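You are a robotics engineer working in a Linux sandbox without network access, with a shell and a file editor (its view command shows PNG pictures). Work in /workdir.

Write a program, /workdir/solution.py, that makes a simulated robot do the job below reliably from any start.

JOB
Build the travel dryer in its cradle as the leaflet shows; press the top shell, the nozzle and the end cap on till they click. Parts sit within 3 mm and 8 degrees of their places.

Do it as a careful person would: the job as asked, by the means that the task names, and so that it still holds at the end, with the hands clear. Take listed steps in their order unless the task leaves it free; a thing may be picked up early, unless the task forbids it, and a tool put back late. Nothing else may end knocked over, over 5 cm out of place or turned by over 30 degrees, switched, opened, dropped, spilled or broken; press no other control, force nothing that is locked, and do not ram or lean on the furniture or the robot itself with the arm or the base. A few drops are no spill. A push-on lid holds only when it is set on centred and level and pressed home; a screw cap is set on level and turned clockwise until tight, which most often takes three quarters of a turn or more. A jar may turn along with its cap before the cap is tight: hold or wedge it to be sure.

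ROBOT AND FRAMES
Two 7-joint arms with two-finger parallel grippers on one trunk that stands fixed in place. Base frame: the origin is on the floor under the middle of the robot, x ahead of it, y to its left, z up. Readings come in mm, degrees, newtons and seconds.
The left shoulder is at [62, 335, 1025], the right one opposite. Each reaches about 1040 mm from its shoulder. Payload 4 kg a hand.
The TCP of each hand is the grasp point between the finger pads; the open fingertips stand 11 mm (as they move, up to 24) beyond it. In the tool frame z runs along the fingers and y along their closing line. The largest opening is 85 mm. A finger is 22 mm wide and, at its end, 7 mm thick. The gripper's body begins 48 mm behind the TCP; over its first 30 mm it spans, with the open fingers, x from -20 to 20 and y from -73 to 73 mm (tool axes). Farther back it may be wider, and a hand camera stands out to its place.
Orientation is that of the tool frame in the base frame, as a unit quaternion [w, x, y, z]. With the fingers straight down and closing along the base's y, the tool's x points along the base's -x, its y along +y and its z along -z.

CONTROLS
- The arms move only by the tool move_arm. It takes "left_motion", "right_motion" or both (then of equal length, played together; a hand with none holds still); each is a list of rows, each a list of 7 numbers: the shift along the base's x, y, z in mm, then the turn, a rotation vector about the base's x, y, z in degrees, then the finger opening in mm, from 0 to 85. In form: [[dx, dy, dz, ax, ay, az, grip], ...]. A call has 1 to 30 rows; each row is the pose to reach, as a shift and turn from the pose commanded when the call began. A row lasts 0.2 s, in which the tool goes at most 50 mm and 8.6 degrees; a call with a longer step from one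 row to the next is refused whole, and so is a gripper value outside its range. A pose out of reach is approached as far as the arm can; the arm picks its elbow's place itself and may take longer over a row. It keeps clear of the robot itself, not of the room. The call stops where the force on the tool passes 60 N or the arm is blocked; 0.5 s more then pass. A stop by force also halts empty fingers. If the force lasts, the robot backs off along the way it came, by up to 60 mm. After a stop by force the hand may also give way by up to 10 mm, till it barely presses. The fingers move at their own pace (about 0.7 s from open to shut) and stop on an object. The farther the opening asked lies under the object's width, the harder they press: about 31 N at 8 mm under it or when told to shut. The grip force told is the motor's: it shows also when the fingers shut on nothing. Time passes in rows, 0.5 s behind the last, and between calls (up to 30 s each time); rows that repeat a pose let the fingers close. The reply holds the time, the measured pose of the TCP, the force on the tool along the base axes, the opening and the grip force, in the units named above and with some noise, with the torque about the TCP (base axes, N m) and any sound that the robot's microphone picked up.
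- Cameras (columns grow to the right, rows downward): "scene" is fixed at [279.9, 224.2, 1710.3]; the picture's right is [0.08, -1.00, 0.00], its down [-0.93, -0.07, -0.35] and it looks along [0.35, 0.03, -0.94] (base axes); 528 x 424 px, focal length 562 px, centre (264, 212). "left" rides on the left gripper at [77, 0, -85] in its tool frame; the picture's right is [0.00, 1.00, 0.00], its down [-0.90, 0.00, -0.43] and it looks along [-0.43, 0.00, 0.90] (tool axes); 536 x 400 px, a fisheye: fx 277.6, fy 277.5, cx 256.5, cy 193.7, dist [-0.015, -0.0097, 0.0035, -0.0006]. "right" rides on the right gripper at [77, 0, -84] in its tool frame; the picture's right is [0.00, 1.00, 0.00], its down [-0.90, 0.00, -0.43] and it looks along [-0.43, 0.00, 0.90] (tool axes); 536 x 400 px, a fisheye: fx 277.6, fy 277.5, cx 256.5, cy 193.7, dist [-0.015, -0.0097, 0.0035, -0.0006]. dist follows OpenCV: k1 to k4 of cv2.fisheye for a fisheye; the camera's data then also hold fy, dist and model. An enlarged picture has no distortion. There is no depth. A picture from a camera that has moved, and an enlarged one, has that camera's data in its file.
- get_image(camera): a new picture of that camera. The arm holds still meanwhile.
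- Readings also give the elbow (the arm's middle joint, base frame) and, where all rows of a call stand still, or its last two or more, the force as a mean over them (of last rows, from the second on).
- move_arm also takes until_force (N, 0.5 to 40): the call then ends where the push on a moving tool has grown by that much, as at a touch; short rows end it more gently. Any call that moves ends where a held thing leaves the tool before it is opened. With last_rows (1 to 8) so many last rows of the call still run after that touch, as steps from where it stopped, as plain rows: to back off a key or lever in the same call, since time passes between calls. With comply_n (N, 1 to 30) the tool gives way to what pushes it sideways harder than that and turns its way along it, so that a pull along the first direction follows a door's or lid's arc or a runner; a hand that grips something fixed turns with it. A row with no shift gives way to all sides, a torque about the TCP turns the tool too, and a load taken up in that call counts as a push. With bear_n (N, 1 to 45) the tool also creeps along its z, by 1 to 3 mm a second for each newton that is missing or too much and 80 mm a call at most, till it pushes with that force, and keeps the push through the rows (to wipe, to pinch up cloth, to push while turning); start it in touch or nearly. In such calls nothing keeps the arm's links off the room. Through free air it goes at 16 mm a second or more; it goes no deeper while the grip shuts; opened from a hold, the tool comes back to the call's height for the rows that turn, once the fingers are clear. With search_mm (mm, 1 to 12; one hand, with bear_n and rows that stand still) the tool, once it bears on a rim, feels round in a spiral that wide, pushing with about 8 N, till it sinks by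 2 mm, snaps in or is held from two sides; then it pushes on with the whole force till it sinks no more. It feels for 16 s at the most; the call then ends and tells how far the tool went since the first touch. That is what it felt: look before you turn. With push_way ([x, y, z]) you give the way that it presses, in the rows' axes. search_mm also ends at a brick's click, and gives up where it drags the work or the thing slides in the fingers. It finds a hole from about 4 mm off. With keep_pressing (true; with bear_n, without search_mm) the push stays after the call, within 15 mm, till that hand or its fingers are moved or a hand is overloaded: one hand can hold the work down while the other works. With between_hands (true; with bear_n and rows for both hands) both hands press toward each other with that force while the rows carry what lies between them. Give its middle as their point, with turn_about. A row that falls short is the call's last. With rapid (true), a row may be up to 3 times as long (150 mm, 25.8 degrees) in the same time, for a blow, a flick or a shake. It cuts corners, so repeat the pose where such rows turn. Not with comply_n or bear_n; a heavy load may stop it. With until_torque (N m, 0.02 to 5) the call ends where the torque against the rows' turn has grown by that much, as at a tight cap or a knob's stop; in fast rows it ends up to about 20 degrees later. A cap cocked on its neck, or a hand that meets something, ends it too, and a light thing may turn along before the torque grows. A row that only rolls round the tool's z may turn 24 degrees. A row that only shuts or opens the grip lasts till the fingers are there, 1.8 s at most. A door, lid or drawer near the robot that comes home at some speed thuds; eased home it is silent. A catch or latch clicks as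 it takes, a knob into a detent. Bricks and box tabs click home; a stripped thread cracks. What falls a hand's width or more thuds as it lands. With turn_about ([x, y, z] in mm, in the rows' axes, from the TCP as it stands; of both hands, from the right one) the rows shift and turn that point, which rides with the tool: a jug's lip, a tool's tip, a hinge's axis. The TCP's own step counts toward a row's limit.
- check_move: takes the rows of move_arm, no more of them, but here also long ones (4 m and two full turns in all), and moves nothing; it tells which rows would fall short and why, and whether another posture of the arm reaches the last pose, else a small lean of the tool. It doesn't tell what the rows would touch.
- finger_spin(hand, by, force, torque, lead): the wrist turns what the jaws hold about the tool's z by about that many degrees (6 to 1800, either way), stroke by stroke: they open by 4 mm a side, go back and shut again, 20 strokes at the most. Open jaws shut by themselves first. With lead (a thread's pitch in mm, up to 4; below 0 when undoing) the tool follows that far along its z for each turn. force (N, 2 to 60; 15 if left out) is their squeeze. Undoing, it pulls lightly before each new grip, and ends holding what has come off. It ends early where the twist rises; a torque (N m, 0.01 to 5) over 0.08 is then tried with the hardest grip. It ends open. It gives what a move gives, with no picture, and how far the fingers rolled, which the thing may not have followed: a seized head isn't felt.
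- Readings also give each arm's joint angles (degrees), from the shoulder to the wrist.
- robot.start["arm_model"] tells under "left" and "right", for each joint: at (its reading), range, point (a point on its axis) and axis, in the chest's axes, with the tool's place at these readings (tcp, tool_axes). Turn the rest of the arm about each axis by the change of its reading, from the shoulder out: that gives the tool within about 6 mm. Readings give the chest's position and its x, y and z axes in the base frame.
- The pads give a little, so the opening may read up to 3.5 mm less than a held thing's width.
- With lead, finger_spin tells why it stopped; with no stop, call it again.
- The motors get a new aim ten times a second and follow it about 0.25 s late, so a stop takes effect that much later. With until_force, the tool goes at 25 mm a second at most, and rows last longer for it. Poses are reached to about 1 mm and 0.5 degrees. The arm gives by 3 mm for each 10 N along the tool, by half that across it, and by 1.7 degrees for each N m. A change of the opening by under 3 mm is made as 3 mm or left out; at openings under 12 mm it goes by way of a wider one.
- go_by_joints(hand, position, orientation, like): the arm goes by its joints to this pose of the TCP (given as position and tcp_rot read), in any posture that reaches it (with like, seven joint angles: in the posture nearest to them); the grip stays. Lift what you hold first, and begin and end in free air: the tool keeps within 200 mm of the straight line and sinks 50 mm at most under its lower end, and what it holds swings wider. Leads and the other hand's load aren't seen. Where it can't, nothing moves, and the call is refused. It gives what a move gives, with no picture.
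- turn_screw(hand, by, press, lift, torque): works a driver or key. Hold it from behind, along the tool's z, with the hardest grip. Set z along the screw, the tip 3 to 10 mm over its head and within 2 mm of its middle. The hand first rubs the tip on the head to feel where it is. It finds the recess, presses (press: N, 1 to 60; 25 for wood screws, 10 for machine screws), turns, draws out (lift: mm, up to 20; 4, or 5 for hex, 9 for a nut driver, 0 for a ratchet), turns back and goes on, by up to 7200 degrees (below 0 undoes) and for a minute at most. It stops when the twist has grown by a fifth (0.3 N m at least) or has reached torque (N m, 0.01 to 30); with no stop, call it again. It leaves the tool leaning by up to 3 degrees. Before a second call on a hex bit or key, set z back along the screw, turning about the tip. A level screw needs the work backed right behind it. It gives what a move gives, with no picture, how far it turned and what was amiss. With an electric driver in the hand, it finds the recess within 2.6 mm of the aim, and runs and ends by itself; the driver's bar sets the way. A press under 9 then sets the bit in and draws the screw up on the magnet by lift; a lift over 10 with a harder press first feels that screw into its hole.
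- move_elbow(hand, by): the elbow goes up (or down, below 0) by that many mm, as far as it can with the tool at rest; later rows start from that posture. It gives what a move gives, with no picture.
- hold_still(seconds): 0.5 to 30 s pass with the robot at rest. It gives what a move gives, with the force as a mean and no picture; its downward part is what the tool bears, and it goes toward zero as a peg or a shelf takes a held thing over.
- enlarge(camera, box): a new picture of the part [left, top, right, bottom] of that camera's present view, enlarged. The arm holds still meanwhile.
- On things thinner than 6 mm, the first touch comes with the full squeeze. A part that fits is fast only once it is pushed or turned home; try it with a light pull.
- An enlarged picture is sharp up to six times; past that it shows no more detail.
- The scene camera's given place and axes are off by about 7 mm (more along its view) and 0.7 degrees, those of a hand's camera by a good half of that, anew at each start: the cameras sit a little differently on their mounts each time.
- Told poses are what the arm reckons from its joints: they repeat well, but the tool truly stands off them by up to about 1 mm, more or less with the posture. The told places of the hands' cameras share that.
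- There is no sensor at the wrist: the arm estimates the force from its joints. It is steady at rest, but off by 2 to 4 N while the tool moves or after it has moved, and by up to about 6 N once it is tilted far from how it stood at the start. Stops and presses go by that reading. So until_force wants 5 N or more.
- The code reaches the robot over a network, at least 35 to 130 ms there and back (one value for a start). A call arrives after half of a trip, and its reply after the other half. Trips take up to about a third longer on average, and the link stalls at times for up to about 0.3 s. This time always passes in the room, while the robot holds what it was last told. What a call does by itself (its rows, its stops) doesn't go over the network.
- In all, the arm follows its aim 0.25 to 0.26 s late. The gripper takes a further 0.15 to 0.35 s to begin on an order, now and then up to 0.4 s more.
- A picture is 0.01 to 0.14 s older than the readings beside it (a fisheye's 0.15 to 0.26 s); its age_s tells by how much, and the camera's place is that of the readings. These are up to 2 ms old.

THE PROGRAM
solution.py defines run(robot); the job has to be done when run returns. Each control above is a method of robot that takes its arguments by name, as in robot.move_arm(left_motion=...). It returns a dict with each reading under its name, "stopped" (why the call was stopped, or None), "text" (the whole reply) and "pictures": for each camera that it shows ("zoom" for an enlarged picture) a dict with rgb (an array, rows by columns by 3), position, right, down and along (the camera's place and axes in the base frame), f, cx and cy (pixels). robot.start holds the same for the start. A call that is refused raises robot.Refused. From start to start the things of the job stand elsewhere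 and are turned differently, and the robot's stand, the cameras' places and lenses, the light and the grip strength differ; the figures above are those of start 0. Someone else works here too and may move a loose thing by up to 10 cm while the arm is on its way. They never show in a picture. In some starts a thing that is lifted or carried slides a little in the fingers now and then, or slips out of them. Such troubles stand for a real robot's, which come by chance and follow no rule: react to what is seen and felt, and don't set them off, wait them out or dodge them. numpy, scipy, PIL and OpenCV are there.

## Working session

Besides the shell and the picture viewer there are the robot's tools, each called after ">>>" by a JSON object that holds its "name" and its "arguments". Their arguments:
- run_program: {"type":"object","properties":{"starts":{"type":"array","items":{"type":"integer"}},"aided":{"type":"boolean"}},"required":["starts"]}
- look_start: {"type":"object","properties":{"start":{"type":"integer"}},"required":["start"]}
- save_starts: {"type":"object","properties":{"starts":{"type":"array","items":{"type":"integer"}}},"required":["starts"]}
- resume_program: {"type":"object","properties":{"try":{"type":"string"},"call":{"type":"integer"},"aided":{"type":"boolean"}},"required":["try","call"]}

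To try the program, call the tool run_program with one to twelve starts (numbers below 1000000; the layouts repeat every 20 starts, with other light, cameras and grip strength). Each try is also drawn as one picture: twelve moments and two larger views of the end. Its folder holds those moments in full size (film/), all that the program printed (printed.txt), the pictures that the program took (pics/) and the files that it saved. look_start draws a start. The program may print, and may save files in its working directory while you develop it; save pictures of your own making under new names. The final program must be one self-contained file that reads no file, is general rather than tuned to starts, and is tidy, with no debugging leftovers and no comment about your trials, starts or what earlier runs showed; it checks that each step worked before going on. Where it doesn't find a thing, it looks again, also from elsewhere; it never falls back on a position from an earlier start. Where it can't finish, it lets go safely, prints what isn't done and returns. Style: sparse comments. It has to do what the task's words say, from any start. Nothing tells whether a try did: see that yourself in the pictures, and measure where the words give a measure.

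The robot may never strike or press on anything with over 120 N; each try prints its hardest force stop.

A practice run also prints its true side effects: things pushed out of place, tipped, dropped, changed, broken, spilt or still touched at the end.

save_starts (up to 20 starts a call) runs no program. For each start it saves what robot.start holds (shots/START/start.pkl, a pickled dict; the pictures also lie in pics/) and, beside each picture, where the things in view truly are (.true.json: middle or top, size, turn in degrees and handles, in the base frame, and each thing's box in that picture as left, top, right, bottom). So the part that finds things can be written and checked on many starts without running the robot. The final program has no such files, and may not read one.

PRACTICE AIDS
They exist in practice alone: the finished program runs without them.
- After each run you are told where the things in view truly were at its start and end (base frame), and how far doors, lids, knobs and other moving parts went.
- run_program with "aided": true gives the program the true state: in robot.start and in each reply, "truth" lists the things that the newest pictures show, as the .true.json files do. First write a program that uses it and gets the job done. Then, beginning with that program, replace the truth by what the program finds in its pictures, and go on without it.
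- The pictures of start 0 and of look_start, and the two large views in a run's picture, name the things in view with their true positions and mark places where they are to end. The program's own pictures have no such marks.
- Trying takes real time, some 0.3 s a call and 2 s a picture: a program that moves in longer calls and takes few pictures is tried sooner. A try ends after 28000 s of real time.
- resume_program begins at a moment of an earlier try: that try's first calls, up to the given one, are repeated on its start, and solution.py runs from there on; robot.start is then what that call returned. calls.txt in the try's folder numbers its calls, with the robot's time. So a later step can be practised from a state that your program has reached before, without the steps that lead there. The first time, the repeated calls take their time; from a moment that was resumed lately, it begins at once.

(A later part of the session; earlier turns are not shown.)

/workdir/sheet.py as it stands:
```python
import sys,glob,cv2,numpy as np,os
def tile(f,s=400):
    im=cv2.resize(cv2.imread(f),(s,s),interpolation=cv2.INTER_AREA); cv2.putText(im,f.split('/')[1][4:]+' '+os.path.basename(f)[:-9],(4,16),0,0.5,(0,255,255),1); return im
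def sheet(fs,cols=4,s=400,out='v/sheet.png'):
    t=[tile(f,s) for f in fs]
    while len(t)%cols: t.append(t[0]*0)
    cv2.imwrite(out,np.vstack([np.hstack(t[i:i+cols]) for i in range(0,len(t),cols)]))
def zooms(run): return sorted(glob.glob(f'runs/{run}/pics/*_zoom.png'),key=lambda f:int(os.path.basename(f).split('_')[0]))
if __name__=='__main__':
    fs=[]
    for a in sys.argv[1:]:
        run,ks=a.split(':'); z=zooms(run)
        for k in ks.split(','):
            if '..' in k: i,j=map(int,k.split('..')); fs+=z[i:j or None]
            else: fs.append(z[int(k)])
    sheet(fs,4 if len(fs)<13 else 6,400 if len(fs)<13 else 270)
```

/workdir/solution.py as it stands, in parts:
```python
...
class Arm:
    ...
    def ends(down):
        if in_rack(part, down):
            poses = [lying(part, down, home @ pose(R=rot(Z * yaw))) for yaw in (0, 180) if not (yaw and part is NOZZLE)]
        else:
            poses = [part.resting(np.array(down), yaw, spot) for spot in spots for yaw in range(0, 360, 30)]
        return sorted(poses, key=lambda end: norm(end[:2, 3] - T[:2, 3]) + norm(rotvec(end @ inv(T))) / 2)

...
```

View /workdir/v/sheet.png

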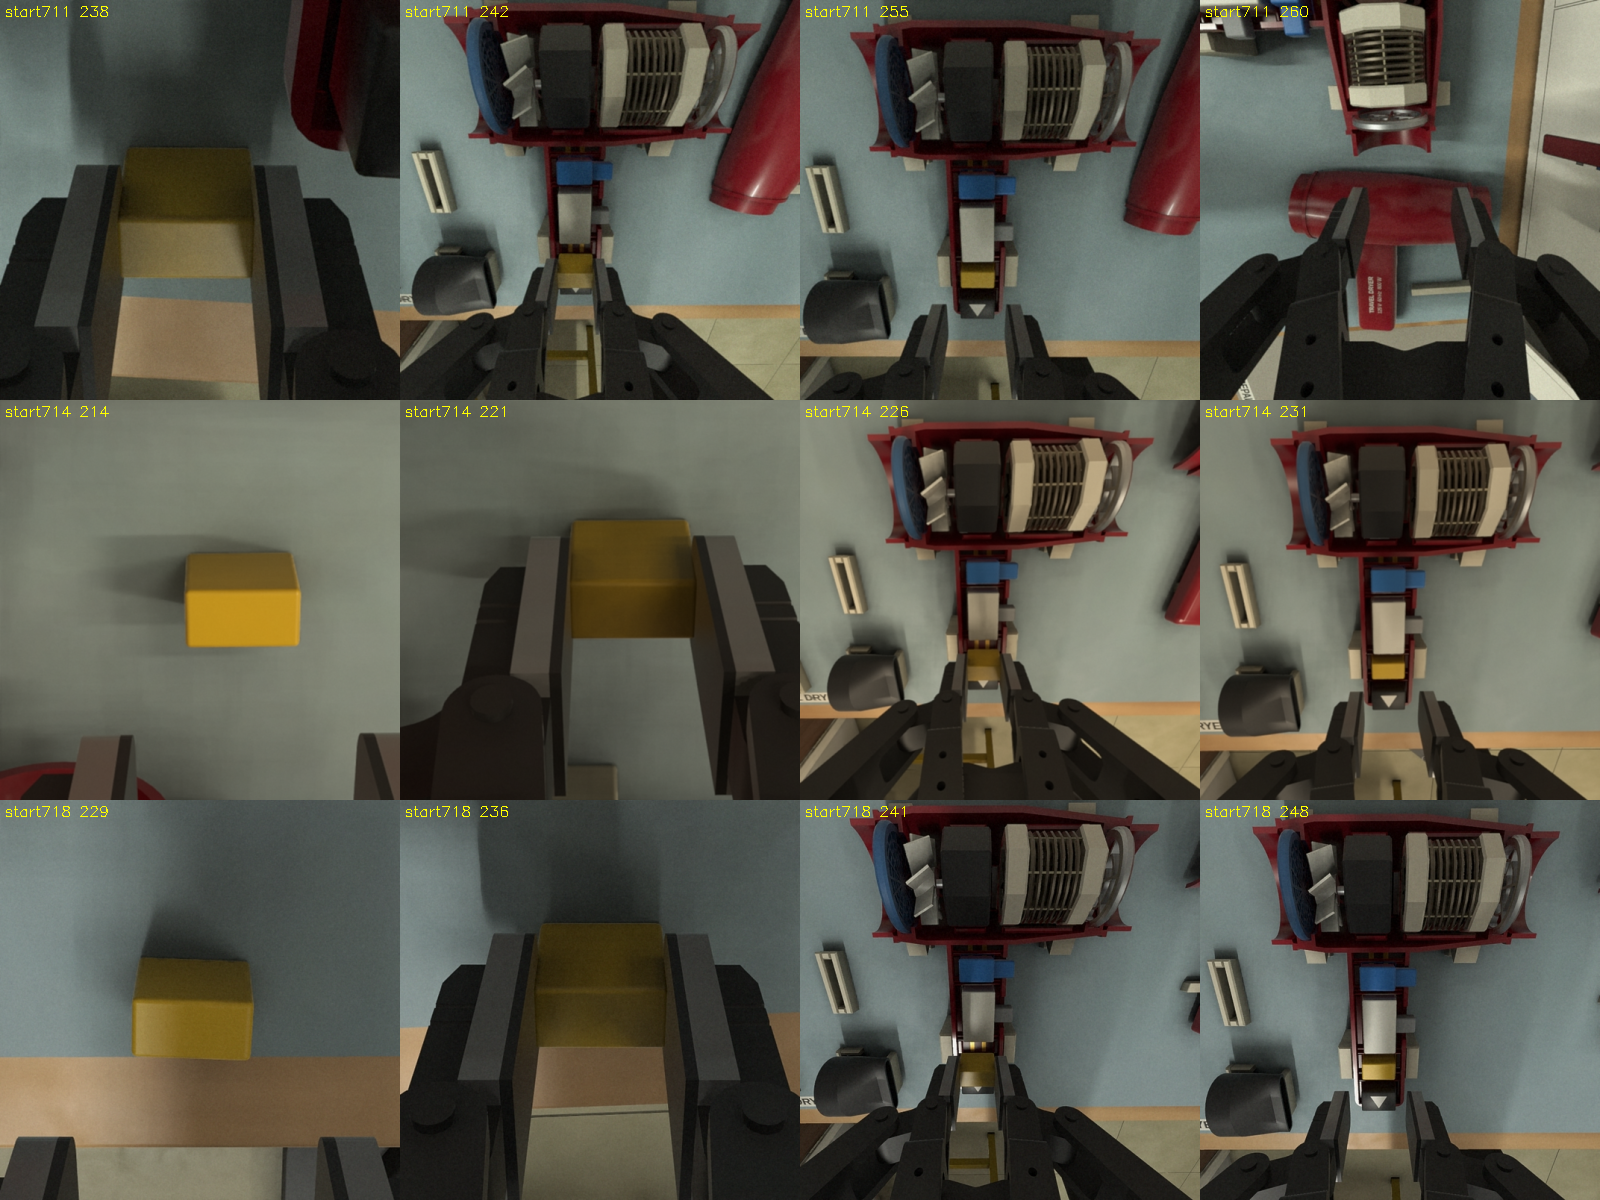

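View /workdir/runs/076_start712/film.png

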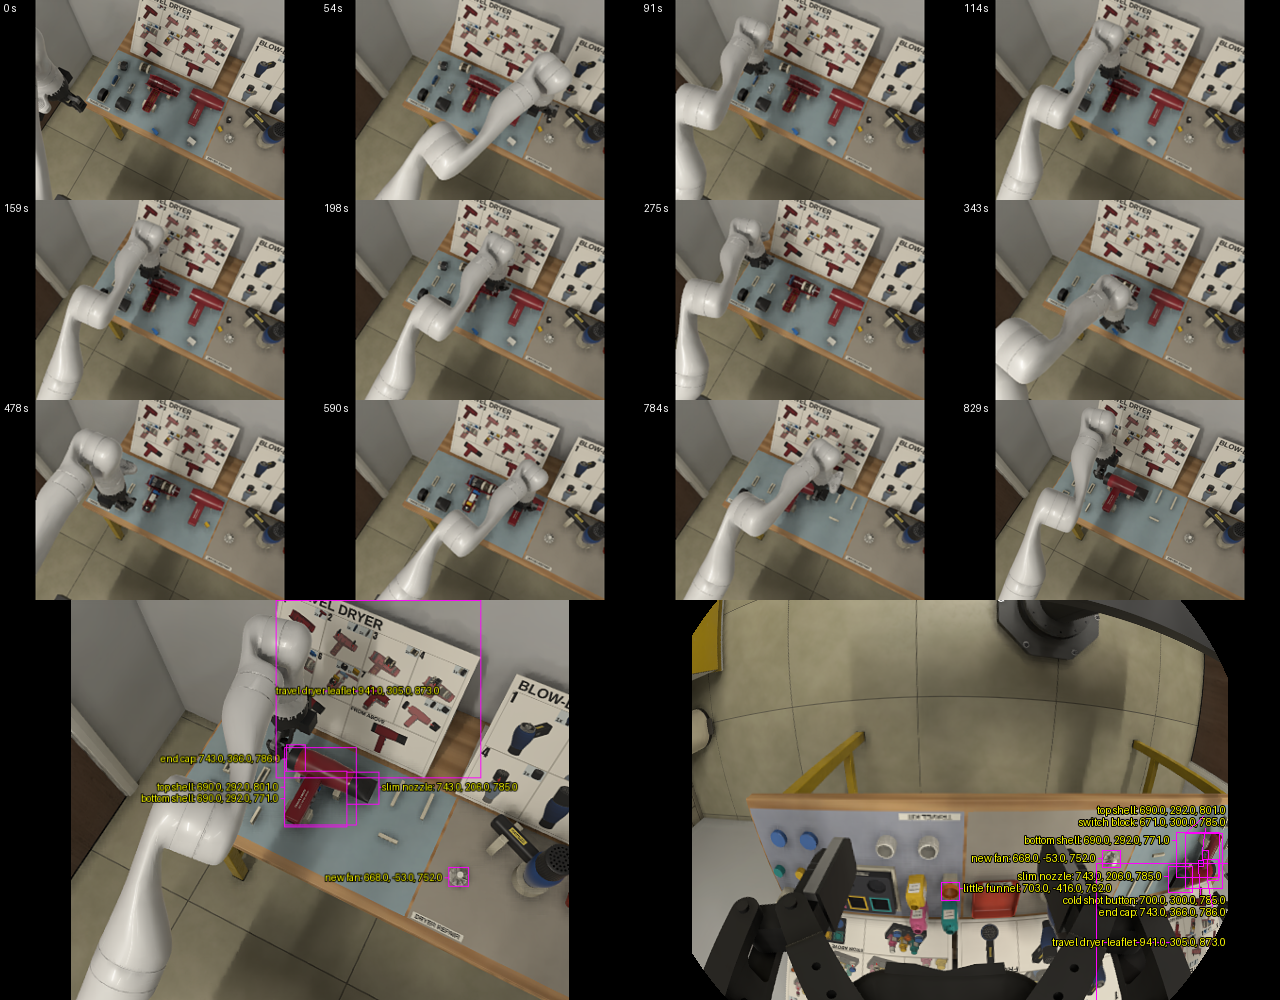

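>>> {"name": "run_program", "arguments": {"starts": [820,821,822,823,824,825,826,827,828,829,830,831]}}

```text
start 820: the program ran to its end; ended at 522 s after 347 calls; force stops 0; side effects: none; picture: runs/077_start820/film.png
truly, at the start (base frame, mm): heater middle [750.0, 412.0, 760.0], turned -168.0 degrees; fan motor middle [773.0, 499.0, 760.0], turned -85.0 degrees; mouth grille middle [682.0, 420.0, 761.0], turned 0.0 degrees; intake screen middle [682.0, 500.0, 764.0], turned 0.0 degrees; cold shot button middle [608.0, -9.0, 750.0], turned -133.0 degrees; switch block middle [567.0, 216.0, 750.0], turned 95.0 degrees; capacitor middle [568.0, 270.0, 750.0], turned -33.0 degrees; cord inlet middle [803.0, 296.0, 750.0], turned 40.0 degrees; top shell middle [713.0, 110.0, 763.0], turned -100.0 degrees; slim nozzle middle [596.0, 410.0, 766.0], turned 90.0 degrees; end cap middle [595.0, 511.0, 769.0], turned 180.0 degrees
truly, at the end (base frame, mm): heater middle [744.0, 271.0, 786.0], turned -77.0 degrees; fan motor middle [743.0, 318.0, 786.0], turned -90.0 degrees; mouth grille middle [743.0, 240.0, 786.0], turned 0.0 degrees; intake screen middle [743.0, 347.0, 786.0], turned -6.0 degrees; cold shot button middle [700.0, 299.0, 785.0], turned -90.0 degrees; switch block middle [671.0, 300.0, 785.0], turned -90.0 degrees; capacitor middle [641.0, 307.0, 785.0], turned -90.0 degrees; top shell middle [690.0, 292.0, 801.0], turned -90.0 degrees; slim nozzle middle [743.0, 206.0, 785.0], turned 178.0 degrees; end cap middle [743.0, 366.0, 786.0], turned 178.0 degrees; bottom shell middle [690.0, 292.0, 771.0], turned -90.0 degrees; travel dryer leaflet middle [933.0, 301.0, 873.0], turned -90.0 degrees; new fan middle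 [668.0, -53.0, 752.0], turned -90.0 degrees; little funnel middle [703.0, -416.0, 762.0], turned -90.0 degrees
fan motor: it is not between the fingers as it should be; trying again

start 821: the program ran to its end; ended at 466 s after 334 calls; force stops 0; side effects: none; picture: runs/077_start821/film.png
truly, at the start (base frame, mm): heater middle [756.0, 403.0, 760.0], turned -159.0 degrees; fan motor middle [790.0, 475.0, 760.0], turned -79.0 degrees; mouth grille middle [682.0, 370.0, 761.0], turned 0.0 degrees; intake screen middle [682.0, 450.0, 764.0], turned 0.0 degrees; cold shot button middle [615.0, -80.0, 750.0], turned -176.0 degrees; switch block middle [559.0, 145.0, 750.0], turned 84.0 degrees; capacitor middle [620.0, -14.0, 750.0], turned -62.0 degrees; cord inlet middle [583.0, 61.0, 750.0], turned 150.0 degrees; top shell middle [730.0, 48.0, 763.0], turned -90.0 degrees; slim nozzle middle [596.0, 360.0, 766.0], turned 90.0 degrees; end cap middle [595.0, 461.0, 769.0], turned 180.0 degrees; filter cap middle [728.0, -238.0, 884.0], turned -25.0 degrees; new fan middle [668.0, -103.0, 752.0], turned -90.0 degrees; blow-dryer body middle [749.0, -192.0, 813.0], turned -25.0 degrees; bottom shell middle [690.0, 243.0, 771.0], turned -90.0 degrees; scrap tray middle [758.0, -368.0, 753.0], turned -90.0 degrees
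truly, at the end (base frame, mm): heater middle [743.0, 220.0, 786.0], turned -80.0 degrees; fan motor middle [743.0, 268.0, 786.0], turned -91.0 degrees; mouth grille middle [743.0, 189.0, 786.0], turned 0.0 degrees; intake screen middle [743.0, 296.0, 786.0], turned -11.0 degrees; cold shot button middle [700.0, 250.0, 785.0], turned -90.0 degrees; switch block middle [672.0, 250.0, 785.0], turned -90.0 degrees; capacitor middle [642.0, 256.0, 785.0], turned -90.0 degrees; cord inlet middle [618.0, 256.0, 785.0], turned -91.0 degrees; top shell middle [690.0, 242.0, 801.0], turned -90.0 degrees; slim nozzle middle [743.0, 156.0, 786.0], turned 85.0 degrees; end cap middle [743.0, 316.0, 786.0], turned 179.0 degrees; bottom shell middle [690.0, 242.0, 771.0], turned -90.0 degrees; travel dryer leaflet middle [940.0, 261.0, 873.0], turned -91.0 degrees; filter cap middle [728.0, -238.0, 884.0], turned -25.0 degrees; new fan middle [668.0, -103.0, 752.0], turned -90.0 degrees
mouth grille: it slipped from the fingers; trying again

start 822: the program ran to its end; ended at 630 s after 441 calls; force stops 0; side effects: none; picture: runs/077_start822/film.png
truly, at the start (base frame, mm): heater middle [757.0, 365.0, 760.0], turned 176.0 degrees; fan motor middle [825.0, 482.0, 760.0], turned -107.0 degrees; mouth grille middle [682.0, 370.0, 761.0], turned 0.0 degrees; intake screen middle [682.0, 450.0, 764.0], turned 0.0 degrees; cold shot button middle [579.0, -29.0, 750.0], turned -77.0 degrees; switch block middle [570.0, 87.0, 750.0], turned 125.0 degrees; capacitor middle [554.0, 234.0, 750.0], turned 53.0 degrees; cord inlet middle [818.0, 235.0, 750.0], turned -66.0 degrees; top shell middle [731.0, 69.0, 763.0], turned -86.0 degrees; slim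 nozzle middle [596.0, 360.0, 766.0], turned 90.0 degrees; end cap middle [595.0, 461.0, 769.0], turned 180.0 degrees; bottom shell middle [690.0, 243.0, 771.0], turned -90.0 degrees
truly, at the end (base frame, mm): heater middle [743.0, 222.0, 786.0], turned -52.0 degrees; fan motor middle [744.0, 268.0, 786.0], turned -97.0 degrees; mouth grille middle [743.0, 190.0, 786.0], turned 0.0 degrees; intake screen middle [743.0, 297.0, 786.0], turned -2.0 degrees; cold shot button middle [700.0, 250.0, 785.0], turned -91.0 degrees; switch block middle [671.0, 251.0, 785.0], turned -90.0 degrees; capacitor middle [642.0, 257.0, 785.0], turned 90.0 degrees; cord inlet middle [618.0, 257.0, 785.0], turned -90.0 degrees; top shell middle [690.0, 243.0, 801.0], turned -90.0 degrees; slim nozzle middle [743.0, 157.0, 786.0], turned 178.0 degrees; end cap middle [743.0, 316.0, 786.0], turned 180.0 degrees; bottom shell middle [690.0, 243.0, 771.0], turned -90.0 degrees; travel dryer leaflet middle [943.0, 224.0, 873.0], turned -90.0 degrees; filter cap middle [728.0, -238.0, 884.0], turned -25.0 degrees
heater: it is not between the fingers as it should be; trying again

start 823: the program ran to its end; ended at 544 s after 373 calls; force stops 0; side effects: none; picture: runs/077_start823/film.png
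truly, at the start (base frame, mm): heater middle [766.0, 425.0, 760.0], turned 152.0 degrees; fan motor middle [830.0, 521.0, 760.0], turned -130.0 degrees; mouth grille middle [682.0, 420.0, 761.0], turned 0.0 degrees; intake screen middle [682.0, 500.0, 764.0], turned 0.0 degrees; cold shot button middle [623.0, 182.0, 750.0], turned -84.0 degrees; switch block middle [568.0, 178.0, 750.0], turned 60.0 degrees; capacitor middle [593.0, 11.0, 750.0], turned -13.0 degrees; cord inlet middle [562.0, 288.0, 750.0], turned 100.0 degrees; top shell middle [730.0, 98.0, 763.0], turned -90.0 degrees; slim nozzle middle [596.0, 410.0, 766.0], turned 90.0 degrees; end cap middle [595.0, 511.0, 769.0], turned 180.0 degrees; new fan middle [668.0, -53.0, 752.0], turned -90.0 degrees; filter cap middle [728.0, -188.0, 884.0], turned -25.0 degrees; lint basket middle [728.0, -188.0, 883.0], turned -90.0 degrees; blow-dryer body middle [749.0, -142.0, 813.0], turned -25.0 degrees
truly, at the end (base frame, mm): heater middle [743.0, 271.0, 786.0], turned -103.0 degrees; fan motor middle [743.0, 318.0, 786.0], turned -101.0 degrees; mouth grille middle [743.0, 239.0, 786.0], turned -29.0 degrees; intake screen middle [743.0, 347.0, 786.0], turned -1.0 degrees; cold shot button middle [700.0, 299.0, 785.0], turned -90.0 degrees; switch block middle [671.0, 300.0, 785.0], turned -89.0 degrees; capacitor middle [641.0, 306.0, 785.0], turned -90.0 degrees; cord inlet middle [619.0, 306.0, 785.0], turned -90.0 degrees; top shell middle [690.0, 292.0, 801.0], turned -90.0 degrees; slim nozzle middle [743.0, 206.0, 785.0], turned -167.0 degrees; end cap middle [743.0, 366.0, 786.0], turned 178.0 degrees; bottom shell middle [690.0, 292.0, 771.0], turned -90.0 degrees; travel dryer leaflet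 middle [939.0, 255.0, 873.0], turned -91.0 degrees; new fan middle [668.0, -53.0, 752.0], turned -90.0 degrees; little funnel middle [703.0, -416.0, 762.0], turned -90.0 degrees
capacitor: it slipped from the fingers; trying again
top shell: it slipped from the fingers; trying again

start 824: the program ran to its end; ended at 443 s after 326 calls; force stops 0; side effects: none; picture: runs/077_start824/film.png
truly, at the start (base frame, mm): heater middle [781.0, 482.0, 760.0], turned 179.0 degrees; fan motor middle [836.0, 578.0, 760.0], turned -118.0 degrees; mouth grille middle [682.0, 470.0, 761.0], turned 0.0 degrees; intake screen middle [682.0, 550.0, 764.0], turned 0.0 degrees; cold shot button middle [683.0, 255.0, 750.0], turned -94.0 degrees; switch block middle [577.0, 178.0, 750.0], turned -156.0 degrees; capacitor middle [613.0, 116.0, 750.0], turned 12.0 degrees; cord inlet middle [559.0, 314.0, 750.0], turned 19.0 degrees; top shell middle [730.0, 148.0, 763.0], turned -90.0 degrees; slim nozzle middle [596.0, 460.0, 766.0], turned 90.0 degrees; end cap middle [595.0, 561.0, 769.0], turned 180.0 degrees; filter cap middle [728.0, -138.0, 884.0], turned -25.0 degrees; lint basket middle [728.0, -138.0, 883.0], turned -90.0 degrees; new fan middle [668.0, -3.0, 752.0], turned -90.0 degrees
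truly, at the end (base frame, mm): heater middle [743.0, 322.0, 786.0], turned -99.0 degrees; fan motor middle [743.0, 368.0, 786.0], turned -95.0 degrees; mouth grille middle [743.0, 290.0, 786.0], turned 180.0 degrees; intake screen middle [743.0, 397.0, 786.0], turned -163.0 degrees; cold shot button middle [700.0, 350.0, 785.0], turned -90.0 degrees; switch block middle [672.0, 350.0, 785.0], turned -90.0 degrees; capacitor middle [642.0, 356.0, 785.0], turned 90.0 degrees; cord inlet middle [619.0, 356.0, 785.0], turned -90.0 degrees; top shell middle [690.0, 342.0, 801.0], turned -90.0 degrees; slim nozzle middle [743.0, 256.0, 786.0], turned 166.0 degrees; end cap middle [743.0, 416.0, 786.0], turned 179.0 degrees; bottom shell middle [690.0, 342.0, 771.0], turned -90.0 degrees; travel dryer leaflet middle [934.0, 325.0, 873.0], turned -91.0 degrees; square lotion bottle middle [708.0, -433.0, 779.0], turned -82.0 degrees

start 825: the program ran to its end; ended at 511 s after 382 calls; force stops 0; side effects: none; picture: runs/077_start825/film.png
truly, at the start (base frame, mm): heater middle [794.0, 542.0, 760.0], turned -171.0 degrees; fan motor middle [784.0, 610.0, 760.0], turned -96.0 degrees; mouth grille middle [682.0, 520.0, 761.0], turned 0.0 degrees; intake screen middle [682.0, 600.0, 764.0], turned 0.0 degrees; cold shot button middle [573.0, 418.0, 750.0], turned -72.0 degrees; switch block middle [604.0, 254.0, 750.0], turned 74.0 degrees; capacitor middle [590.0, 100.0, 750.0], turned 131.0 degrees; cord inlet middle [565.0, 197.0, 750.0], turned 96.0 degrees; top shell middle [734.0, 195.0, 763.0], turned -92.0 degrees; slim nozzle middle [596.0, 510.0, 766.0], turned 90.0 degrees; end cap middle [595.0, 611.0, 769.0], turned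 180.0 degrees; filter cap middle [728.0, -88.0, 884.0], turned -25.0 degrees; new fan middle [668.0, 47.0, 752.0], turned -90.0 degrees; lint basket middle [728.0, -88.0, 883.0], turned -90.0 degrees; blow-dryer body middle [750.0, -42.0, 813.0], turned -25.0 degrees
truly, at the end (base frame, mm): heater middle [743.0, 371.0, 786.0], turned -69.0 degrees; fan motor middle [743.0, 418.0, 786.0], turned -88.0 degrees; mouth grille middle [743.0, 340.0, 786.0], turned -1.0 degrees; intake screen middle [743.0, 447.0, 786.0], turned 0.0 degrees; cold shot button middle [701.0, 400.0, 785.0], turned -91.0 degrees; switch block middle [672.0, 400.0, 785.0], turned -90.0 degrees; capacitor middle [642.0, 406.0, 785.0], turned 90.0 degrees; cord inlet middle [619.0, 406.0, 785.0], turned -91.0 degrees; top shell middle [690.0, 392.0, 801.0], turned -90.0 degrees; slim nozzle middle [743.0, 306.0, 785.0], turned 21.0 degrees; end cap middle [743.0, 466.0, 786.0], turned 179.0 degrees; bottom shell middle [690.0, 392.0, 771.0], turned -90.0 degrees; travel dryer leaflet middle [935.0, 395.0, 873.0], turned -90.0 degrees; new fan middle [668.0, 47.0, 752.0], turned -90.0 degrees

start 826: the program ran to its end; ended at 502 s after 392 calls; force stops 0; side effects: none; picture: runs/077_start826/film.png
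truly, at the start (base frame, mm): heater middle [776.0, 420.0, 760.0], turned -174.0 degrees; fan motor middle [789.0, 495.0, 760.0], turned -135.0 degrees; mouth grille middle [682.0, 420.0, 761.0], turned 0.0 degrees; intake screen middle [682.0, 500.0, 764.0], turned 0.0 degrees; cold shot button middle [562.0, 160.0, 750.0], turned 40.0 degrees; switch block middle [552.0, 91.0, 750.0], turned 113.0 degrees; capacitor middle [604.0, 107.0, 750.0], turned -20.0 degrees; cord inlet middle [605.0, 37.0, 750.0], turned 83.0 degrees; top shell middle [730.0, 98.0, 763.0], turned -90.0 degrees; slim nozzle middle [596.0, 410.0, 766.0], turned 90.0 degrees; end cap middle [595.0, 511.0, 769.0], turned 180.0 degrees; square lotion bottle middle [708.0, -483.0, 779.0], turned -82.0 degrees; little funnel middle [703.0, -416.0, 762.0], turned -90.0 degrees; square spray bottle middle [788.0, -483.0, 779.0], turned -82.0 degrees; bottom shell middle [690.0, 293.0, 771.0], turned -90.0 degrees; kit caddy middle [738.0, -621.0, 754.0], turned -90.0 degrees
truly, at the end (base frame, mm): heater middle [743.0, 271.0, 786.0], turned 69.0 degrees; fan motor middle [743.0, 318.0, 786.0], turned -38.0 degrees; mouth grille middle [743.0, 240.0, 786.0], turned 0.0 degrees; intake screen middle [743.0, 347.0, 786.0], turned 179.0 degrees; cold shot button middle [700.0, 300.0, 785.0], turned -92.0 degrees; switch block middle [671.0, 300.0, 785.0], turned -90.0 degrees; capacitor middle [642.0, 307.0, 785.0], turned -90.0 degrees; cord inlet middle [618.0, 307.0, 785.0], turned -90.0 degrees; top shell middle [690.0, 293.0, 801.0], turned -90.0 degrees; slim nozzle middle [743.0, 207.0, 786.0], turned 18.0 degrees; end cap middle [743.0, 366.0, 786.0], turned -179.0 degrees; bottom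 shell middle [690.0, 292.0, 771.0], turned -90.0 degrees; travel dryer leaflet middle [938.0, 335.0, 873.0], turned -92.0 degrees; little funnel middle [703.0, -416.0, 762.0], turned -90.0 degrees; new fan middle [668.0, -53.0, 752.0], turned -90.0 degrees

start 827: the program ran to its end; ended at 430 s after 323 calls; force stops 0; side effects: none; picture: runs/077_start827/film.png
truly, at the start (base frame, mm): heater middle [775.0, 369.0, 760.0], turned 169.0 degrees; fan motor middle [752.0, 445.0, 760.0], turned -117.0 degrees; mouth grille middle [682.0, 370.0, 761.0], turned 0.0 degrees; intake screen middle [682.0, 450.0, 764.0], turned 0.0 degrees; cold shot button middle [543.0, 254.0, 750.0], turned 90.0 degrees; switch block middle [567.0, 71.0, 750.0], turned -127.0 degrees; capacitor middle [577.0, 281.0, 750.0], turned 67.0 degrees; cord inlet middle [614.0, -78.0, 750.0], turned 40.0 degrees; top shell middle [703.0, 73.0, 759.0], turned -92.0 degrees; slim nozzle middle [596.0, 360.0, 766.0], turned 90.0 degrees; end cap middle [595.0, 461.0, 769.0], turned 180.0 degrees; new fan middle [668.0, -103.0, 752.0], turned -90.0 degrees; filter cap middle [728.0, -238.0, 884.0], turned -25.0 degrees
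truly, at the end (base frame, mm): heater middle [743.0, 221.0, 786.0], turned -116.0 degrees; fan motor middle [743.0, 268.0, 786.0], turned -100.0 degrees; mouth grille middle [743.0, 190.0, 786.0], turned 0.0 degrees; intake screen middle [743.0, 297.0, 785.0], turned -121.0 degrees; cold shot button middle [700.0, 250.0, 785.0], turned -90.0 degrees; switch block middle [671.0, 250.0, 785.0], turned -91.0 degrees; capacitor middle [642.0, 256.0, 785.0], turned 90.0 degrees; cord inlet middle [618.0, 256.0, 785.0], turned -90.0 degrees; top shell middle [690.0, 242.0, 801.0], turned -90.0 degrees; slim nozzle middle [744.0, 156.0, 787.0], turned -127.0 degrees; end cap middle [743.0, 316.0, 786.0], turned 178.0 degrees; bottom shell middle [690.0, 242.0, 771.0], turned -90.0 degrees; travel dryer leaflet middle [935.0, 245.0, 873.0], turned -90.0 degrees; filter cap middle [728.0, -238.0, 884.0], turned -25.0 degrees; new fan middle [668.0, -103.0, 752.0], turned -90.0 degrees
heater: the fingers met something on their way down; trying again

start 828: the program ran to its end; ended at 441 s after 316 calls; force stops 0; side effects: none; picture: runs/077_start828/film.png
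truly, at the start (base frame, mm): heater middle [764.0, 365.0, 760.0], turned 162.0 degrees; fan motor middle [776.0, 487.0, 760.0], turned -103.0 degrees; mouth grille middle [682.0, 370.0, 761.0], turned 0.0 degrees; intake screen middle [682.0, 450.0, 764.0], turned 0.0 degrees; cold shot button middle [811.0, 300.0, 750.0], turned 79.0 degrees; switch block middle [687.0, 408.0, 750.0], turned 50.0 degrees; capacitor middle [540.0, 218.0, 750.0], turned -166.0 degrees; cord inlet middle [575.0, -1.0, 750.0], turned -68.0 degrees; top shell middle [706.0, 38.0, 763.0], turned -97.0 degrees; slim nozzle middle [596.0, 360.0, 766.0], turned 90.0 degrees; end cap middle [595.0, 461.0, 769.0], turned 180.0 degrees; new fan middle [668.0, -103.0, 752.0], turned -90.0 degrees; filter cap middle [728.0, -238.0, 884.0], turned -25.0 degrees; lint basket middle [728.0, -238.0, 883.0], turned -90.0 degrees
truly, at the end (base frame, mm): fan motor middle [743.0, 268.0, 786.0], turned -96.0 degrees; intake screen middle [743.0, 297.0, 786.0], turned 1.0 degrees; cold shot button middle [700.0, 249.0, 785.0], turned -91.0 degrees; switch block middle [671.0, 250.0, 785.0], turned -90.0 degrees; capacitor middle [642.0, 257.0, 785.0], turned -90.0 degrees; cord inlet middle [619.0, 257.0, 785.0], turned -90.0 degrees; top shell middle [690.0, 242.0, 801.0], turned -90.0 degrees; slim nozzle middle [743.0, 156.0, 786.0], turned -30.0 degrees; end cap middle [743.0, 316.0, 786.0], turned 178.0 degrees; bottom shell middle [690.0, 242.0, 771.0], turned -90.0 degrees; travel dryer leaflet middle [938.0, 205.0, 873.0], turned -89.0 degrees; filter cap middle [728.0, -238.0, 884.0], turned -25.0 degrees; lint basket middle [728.0, -238.0, 883.0], turned -90.0 degrees; new fan middle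 [668.0, -103.0, 752.0], turned -90.0 degrees

start 829: the program ran to its end; ended at 436 s after 325 calls; force stops 0; side effects: none; picture: runs/077_start829/film.png
truly, at the start (base frame, mm): heater middle [786.0, 416.0, 760.0], turned 163.0 degrees; fan motor middle [775.0, 529.0, 760.0], turned -90.0 degrees; mouth grille middle [682.0, 420.0, 761.0], turned 0.0 degrees; intake screen middle [682.0, 500.0, 764.0], turned 0.0 degrees; cold shot button middle [560.0, 63.0, 750.0], turned -164.0 degrees; switch block middle [566.0, 344.0, 750.0], turned 122.0 degrees; capacitor middle [743.0, -5.0, 750.0], turned -83.0 degrees; cord inlet middle [608.0, 89.0, 750.0], turned 162.0 degrees; top shell middle [730.0, 98.0, 763.0], turned -90.0 degrees; slim nozzle middle [596.0, 410.0, 766.0], turned 90.0 degrees; end cap middle [595.0, 511.0, 769.0], turned 180.0 degrees; bottom shell middle [690.0, 293.0, 771.0], turned -90.0 degrees; filter cap middle [728.0, -188.0, 884.0], turned -25.0 degrees; new fan middle [668.0, -53.0, 752.0], turned -90.0 degrees; blow-dryer body middle [750.0, -142.0, 813.0], turned -25.0 degrees
truly, at the end (base frame, mm): heater middle [743.0, 271.0, 786.0], turned -70.0 degrees; fan motor middle [743.0, 318.0, 786.0], turned -87.0 degrees; mouth grille middle [743.0, 239.0, 786.0], turned -2.0 degrees; intake screen middle [743.0, 347.0, 786.0], turned -7.0 degrees; cold shot button middle [700.0, 300.0, 785.0], turned -91.0 degrees; switch block middle [671.0, 300.0, 785.0], turned -90.0 degrees; capacitor middle [642.0, 306.0, 785.0], turned -90.0 degrees; cord inlet middle [618.0, 307.0, 785.0], turned -90.0 degrees; top shell middle [690.0, 293.0, 801.0], turned -90.0 degrees; slim nozzle middle [743.0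, 206.0, 786.0], turned 151.0 degrees; end cap middle [743.0, 366.0, 786.0], turned 179.0 degrees; bottom shell middle [690.0, 293.0, 771.0], turned -90.0 degrees; travel dryer leaflet middle [933.0, 295.0, 873.0], turned -91.0 degrees; new fan middle [668.0, -53.0, 752.0], turned -90.0 degrees; little funnel middle [703.0, -416.0, 762.0], turned -90.0 degrees

start 830: the program ran to its end; ended at 428 s after 323 calls; force stops 0; side effects: none; picture: runs/077_start830/film.png
truly, at the start (base frame, mm): heater middle [784.0, 428.0, 760.0], turned 177.0 degrees; fan motor middle [770.0, 512.0, 760.0], turned -116.0 degrees; mouth grille middle [682.0, 420.0, 761.0], turned 0.0 degrees; intake screen middle [682.0, 500.0, 764.0], turned 0.0 degrees; cold shot button middle [698.0, 464.0, 750.0], turned -133.0 degrees; switch block middle [554.0, 259.0, 750.0], turned 174.0 degrees; capacitor middle [596.0, 185.0, 750.0], turned 82.0 degrees; cord inlet middle [584.0, -27.0, 750.0], turned 93.0 degrees; top shell middle [723.0, 79.0, 763.0], turned -86.0 degrees; slim nozzle middle [596.0, 410.0, 766.0], turned 90.0 degrees; end cap middle [595.0, 511.0, 769.0], turned 180.0 degrees; new fan middle [668.0, -53.0, 752.0], turned -90.0 degrees; filter cap middle [728.0, -188.0, 884.0], turned -25.0 degrees
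truly, at the end (base frame, mm): heater middle [743.0, 271.0, 786.0], turned -104.0 degrees; fan motor middle [743.0, 318.0, 786.0], turned -99.0 degrees; mouth grille middle [743.0, 240.0, 786.0], turned 0.0 degrees; intake screen middle [743.0, 347.0, 786.0], turned -9.0 degrees; cold shot button middle [700.0, 301.0, 785.0], turned -90.0 degrees; switch block middle [671.0, 300.0, 785.0], turned -90.0 degrees; capacitor middle [641.0, 306.0, 785.0], turned 90.0 degrees; cord inlet middle [618.0, 306.0, 785.0], turned -90.0 degrees; top shell middle [690.0, 292.0, 801.0], turned -90.0 degrees; slim nozzle middle [743.0, 206.0, 786.0], turned 4.0 degrees; end cap middle [743.0, 366.0, 786.0], turned 179.0 degrees; bottom shell middle [690.0, 292.0, 771.0], turned -90.0 degrees; travel dryer leaflet middle [941.0, 284.0, 873.0], turned -91.0 degrees; new fan middle [668.0, -53.0, 752.0], turned -90.0 degrees; little funnel middle [703.0, -416.0, 762.0], turned -90.0 degrees

start 831: the program ran to its end; ended at 505 s after 355 calls; force stops 0; side effects: none; picture: runs/077_start831/film.png
truly, at the start (base frame, mm): heater middle [791.0, 440.0, 760.0], turned 154.0 degrees; fan motor middle [754.0, 515.0, 760.0], turned -95.0 degrees; mouth grille middle [682.0, 420.0, 761.0], turned 0.0 degrees; intake screen middle [682.0, 500.0, 764.0], turned 0.0 degrees; cold shot button middle [608.0, 114.0, 750.0], turned 62.0 degrees; switch block middle [589.0, 179.0, 750.0], turned -169.0 degrees; capacitor middle [572.0, 332.0, 750.0], turned -86.0 degrees; cord inlet middle [577.0, 58.0, 750.0], turned 46.0 degrees; top shell middle [733.0, 107.0, 761.0], turned -4.0 degrees; slim nozzle middle [596.0, 410.0, 766.0], turned 90.0 degrees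; end cap middle [595.0, 511.0, 769.0], turned 180.0 degrees; bottom shell middle [690.0, 293.0, 771.0], turned -90.0 degrees; filter cap middle [728.0, -188.0, 884.0], turned -25.0 degrees; new fan middle [668.0, -53.0, 752.0], turned -90.0 degrees
truly, at the end (base frame, mm): heater middle [743.0, 271.0, 786.0], turned -78.0 degrees; fan motor middle [743.0, 318.0, 786.0], turned -97.0 degrees; mouth grille middle [743.0, 240.0, 786.0], turned 1.0 degrees; intake screen middle [743.0, 347.0, 786.0], turned -1.0 degrees; cold shot button middle [700.0, 301.0, 785.0], turned -90.0 degrees; switch block middle [671.0, 300.0, 785.0], turned -90.0 degrees; capacitor middle [641.0, 307.0, 785.0], turned -90.0 degrees; cord inlet middle [619.0, 307.0, 785.0], turned -90.0 degrees; top shell middle [690.0, 293.0, 801.0], turned -90.0 degrees; slim nozzle middle [743.0, 207.0, 785.0], turned 178.0 degrees; end cap middle [743.0, 366.0, 786.0], turned 179.0 degrees; bottom shell middle [690.0, 292.0, 771.0], turned -90.0 degrees; travel dryer leaflet middle [943.0, 302.0, 873.0], turned -89.0 degrees; little funnel middle [703.0, -416.0, 762.0], turned -90.0 degrees
```

```bash
cd /workdir && python3 sheet.py 077_start820:-14..-10 077_start828:-14..-10 && ls runs/077_start821/film | tail -4 && python3 - <<'EOF'
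import cv2,glob,numpy as np
t=[]
for s in range(820,832):
    im=cv2.imread(f'runs/077_start{s}/film.png')[600:1000,70:570]
    im=cv2.resize(im[70:290,130:400],None,fx=1.5,fy=1.5,interpolation=cv2.INTER_CUBIC); cv2.putText(im,str(s),(4,16),0,0.6,(255,255,255),2); t.append(im)
cv2.imwrite('v/ends.png',np.vstack([np.hstack(t[i:i+4]) for i in (0,4,8)]))
EOF
cmp solution.py final_076.py && echo same; grep -n "open(\|pickle\|truth\|start [0-9]" solution.py; grep -n "#" solution.py | cut -c1-170; head -22 solution.py
```

```text
08_269s.png
09_332s.png
10_391s.png
11_466s.png
same
19:# ---------------------------------------------------------------- poses
73:# ---------------------------------------------------------------- shapes
198:    seat: tuple                 # in the shell's frame
199:    jaws: list                  # ways to hold it: closing line, width, middle; the first is the one for seating
200:    depth: float                # how far the fingertips then pass that middle
201:    alike: list                 # turns that leave it the same
202:    downs: list                 # sides it can lie on, the proper one first
203:    rack: tuple = ()            # what a round part stands in: boxes as half width, y range and height
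204:    raised: float = 0.0         # how far over the table it rests
299:# In the shell's frame: the bottom shell as a hollow trough, the cradle, and the room that other things take up.
332:# ---------------------------------------------------------------- vision
334:# Mean and spread of log brightness, log red/green and log blue/green, all against the mat's colour.
350:# Points on edges: place, direction, the way out across the edge, how far to trust it, the material if it is an outline.
640:        # One view tells little of the distance; it lies on the table or on its low rails.
743:# ---------------------------------------------------------------- the arm
835:        # A part that falls while the arm is at rest stops no call; the fingers just close.
845:            # Past half a turn, the turn goes on the same way round.
922:# ---------------------------------------------------------------- planning
924:PLAY = 8            # how much wider than a part the fingers come down round it
925:STANDOFF = 65       # how far short of a grasp the hand stops for a last look
927:# The hand's pose in the part's frame, and the width between its pads.
929:# The part's pose at the start and the end; it has no end if it is to be seated.
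988:        # An end piece is held with the camera on its far side, from where the shell is seen too.
1141:# ---------------------------------------------------------------- the bench
1275:        # A pose that needs no support but the table is preferred to one that fits about as well.
1345:        # A wide fit alone may take a neighbour's edge for the part's own.
1352:        # Nothing can lie below its seat, so such a reading only shows that heights are hard to see.
1371:# ---------------------------------------------------------------- the job
1373:# Offsets at which a part is offered to its place till it goes in, and at which an end piece is offered to the barrel.
1403:                # It goes back the way it came, held well above the seam, so that what is under it can be seen to.
1532:        # It may have slid down between the pads, which doesn't show on the discs, seen edge on.
1604:            # Under the nozzle's push the dryer rides up in its cradle and turns; the hand turns along.
1656:            # Its two sides look much alike; if it doesn't even start onto the barrel, it is the wrong way round.
"""Builds the travel dryer in its cradle with the left arm and its hand camera. Lengths in mm, angles in degrees."""
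import itertools
import re
from collections import Counter, namedtuple
from contextlib import suppress
from dataclasses import dataclass, field
from functools import cache, cached_property

import cv2
import numpy as np
from scipy.ndimage import gaussian_filter1d, maximum_filter, maximum_filter1d
from scipy.spatial import ConvexHull, cKDTree
from scipy.spatial.transform import Rotation

TABLE = 740.0
X, Y, Z = np.eye(3)


# ---------------------------------------------------------------- poses

def rot(vector):
    return Rotation.from_rotvec(np.array(vector, float), degrees=True).as_matrix()
```

View /workdir/v/sheet.png

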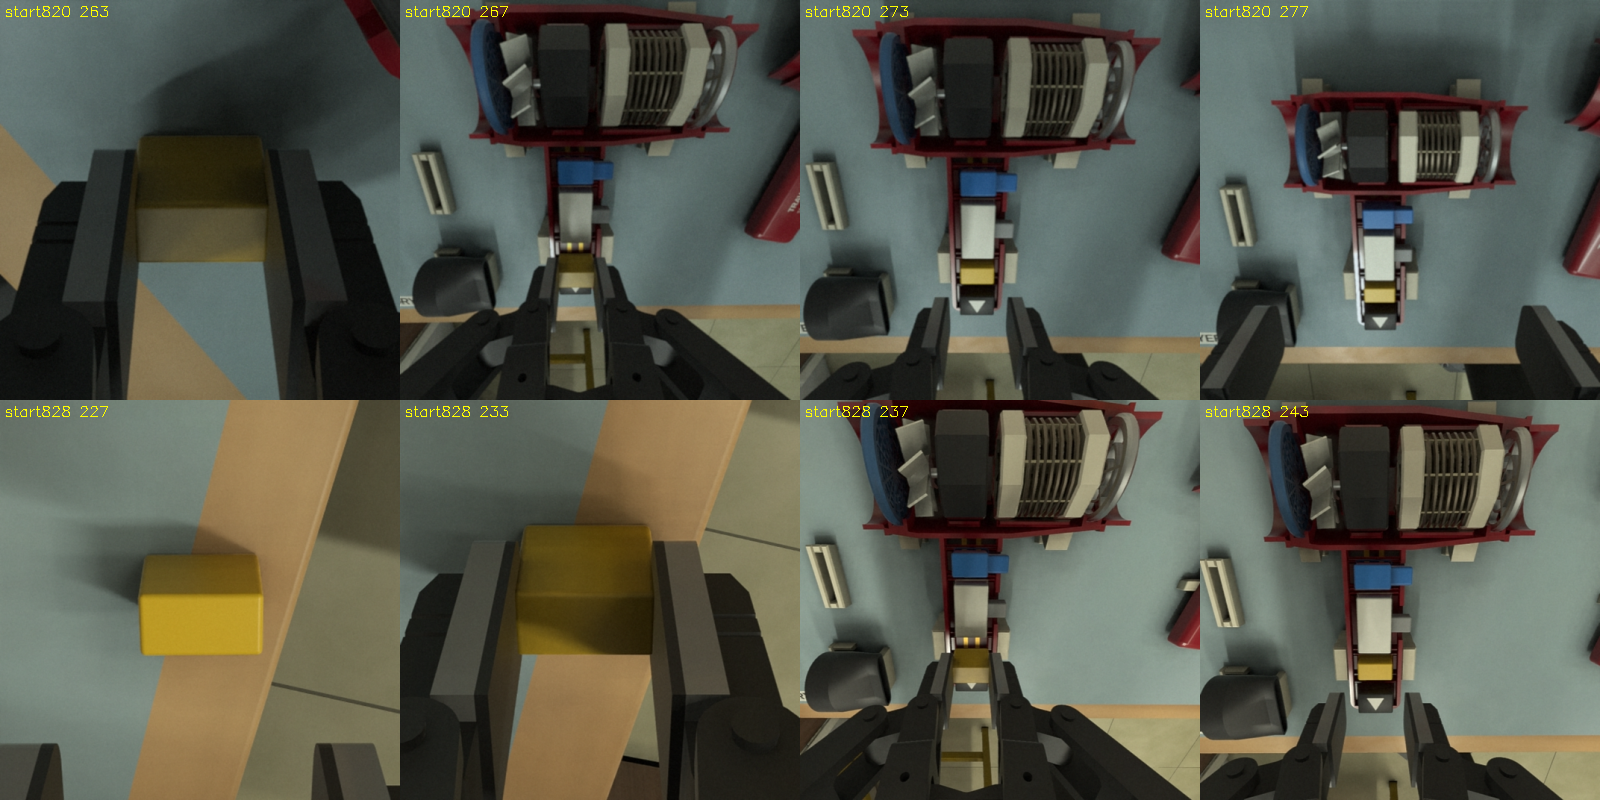

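View /workdir/v/ends.png

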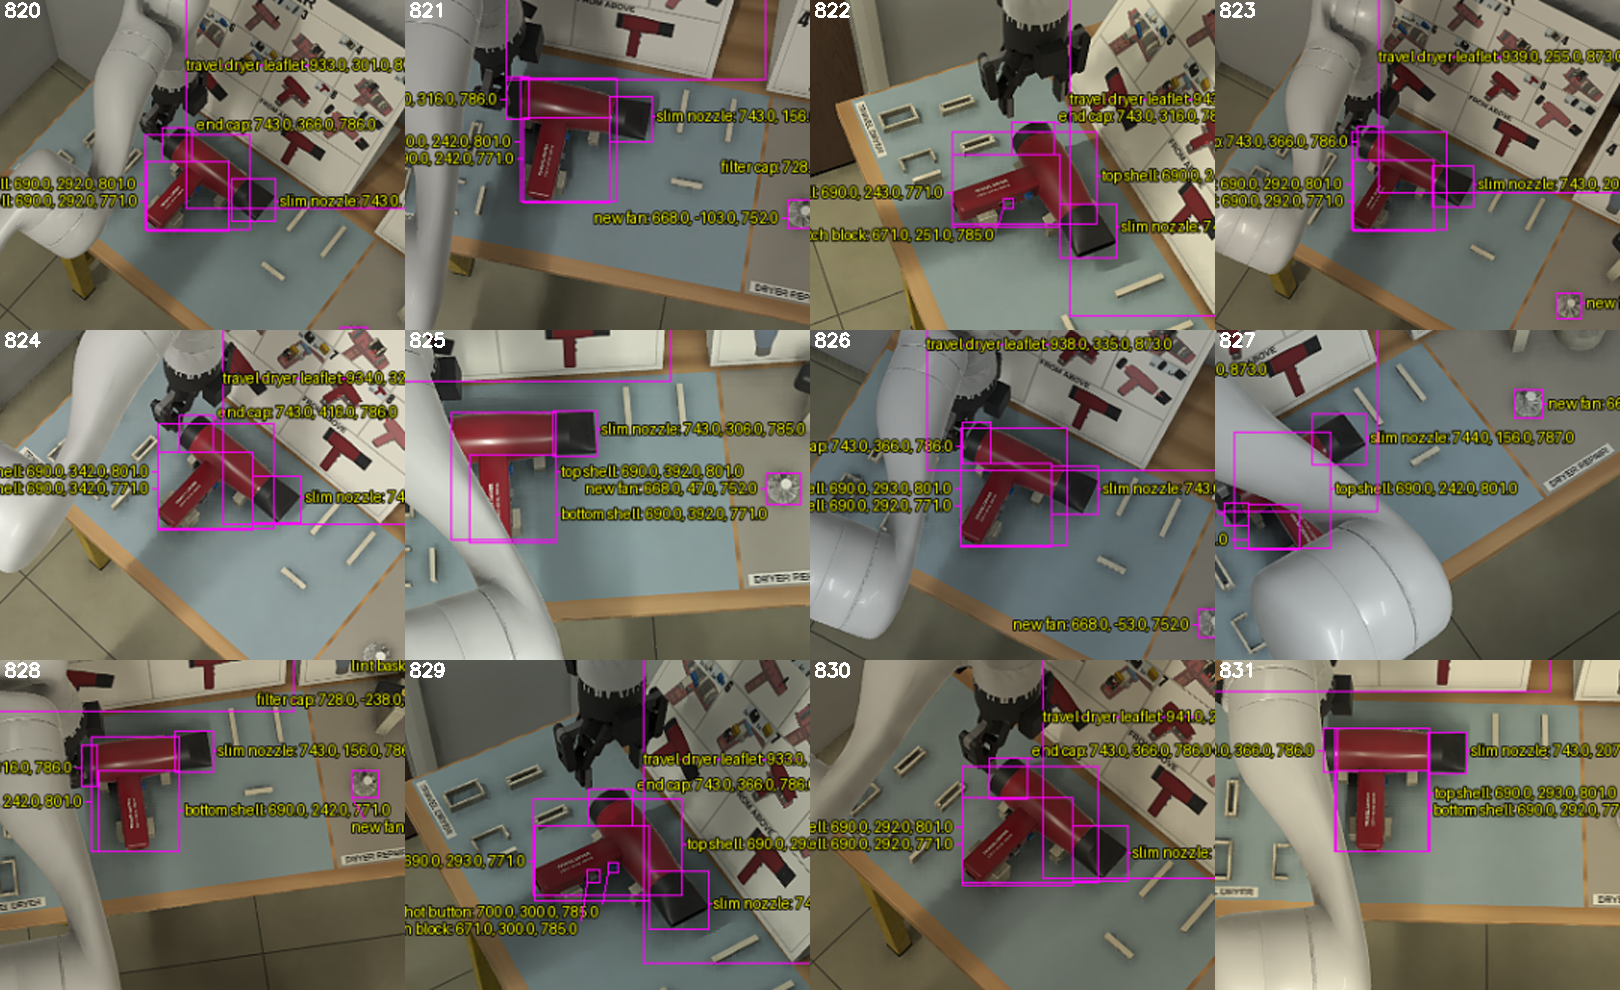

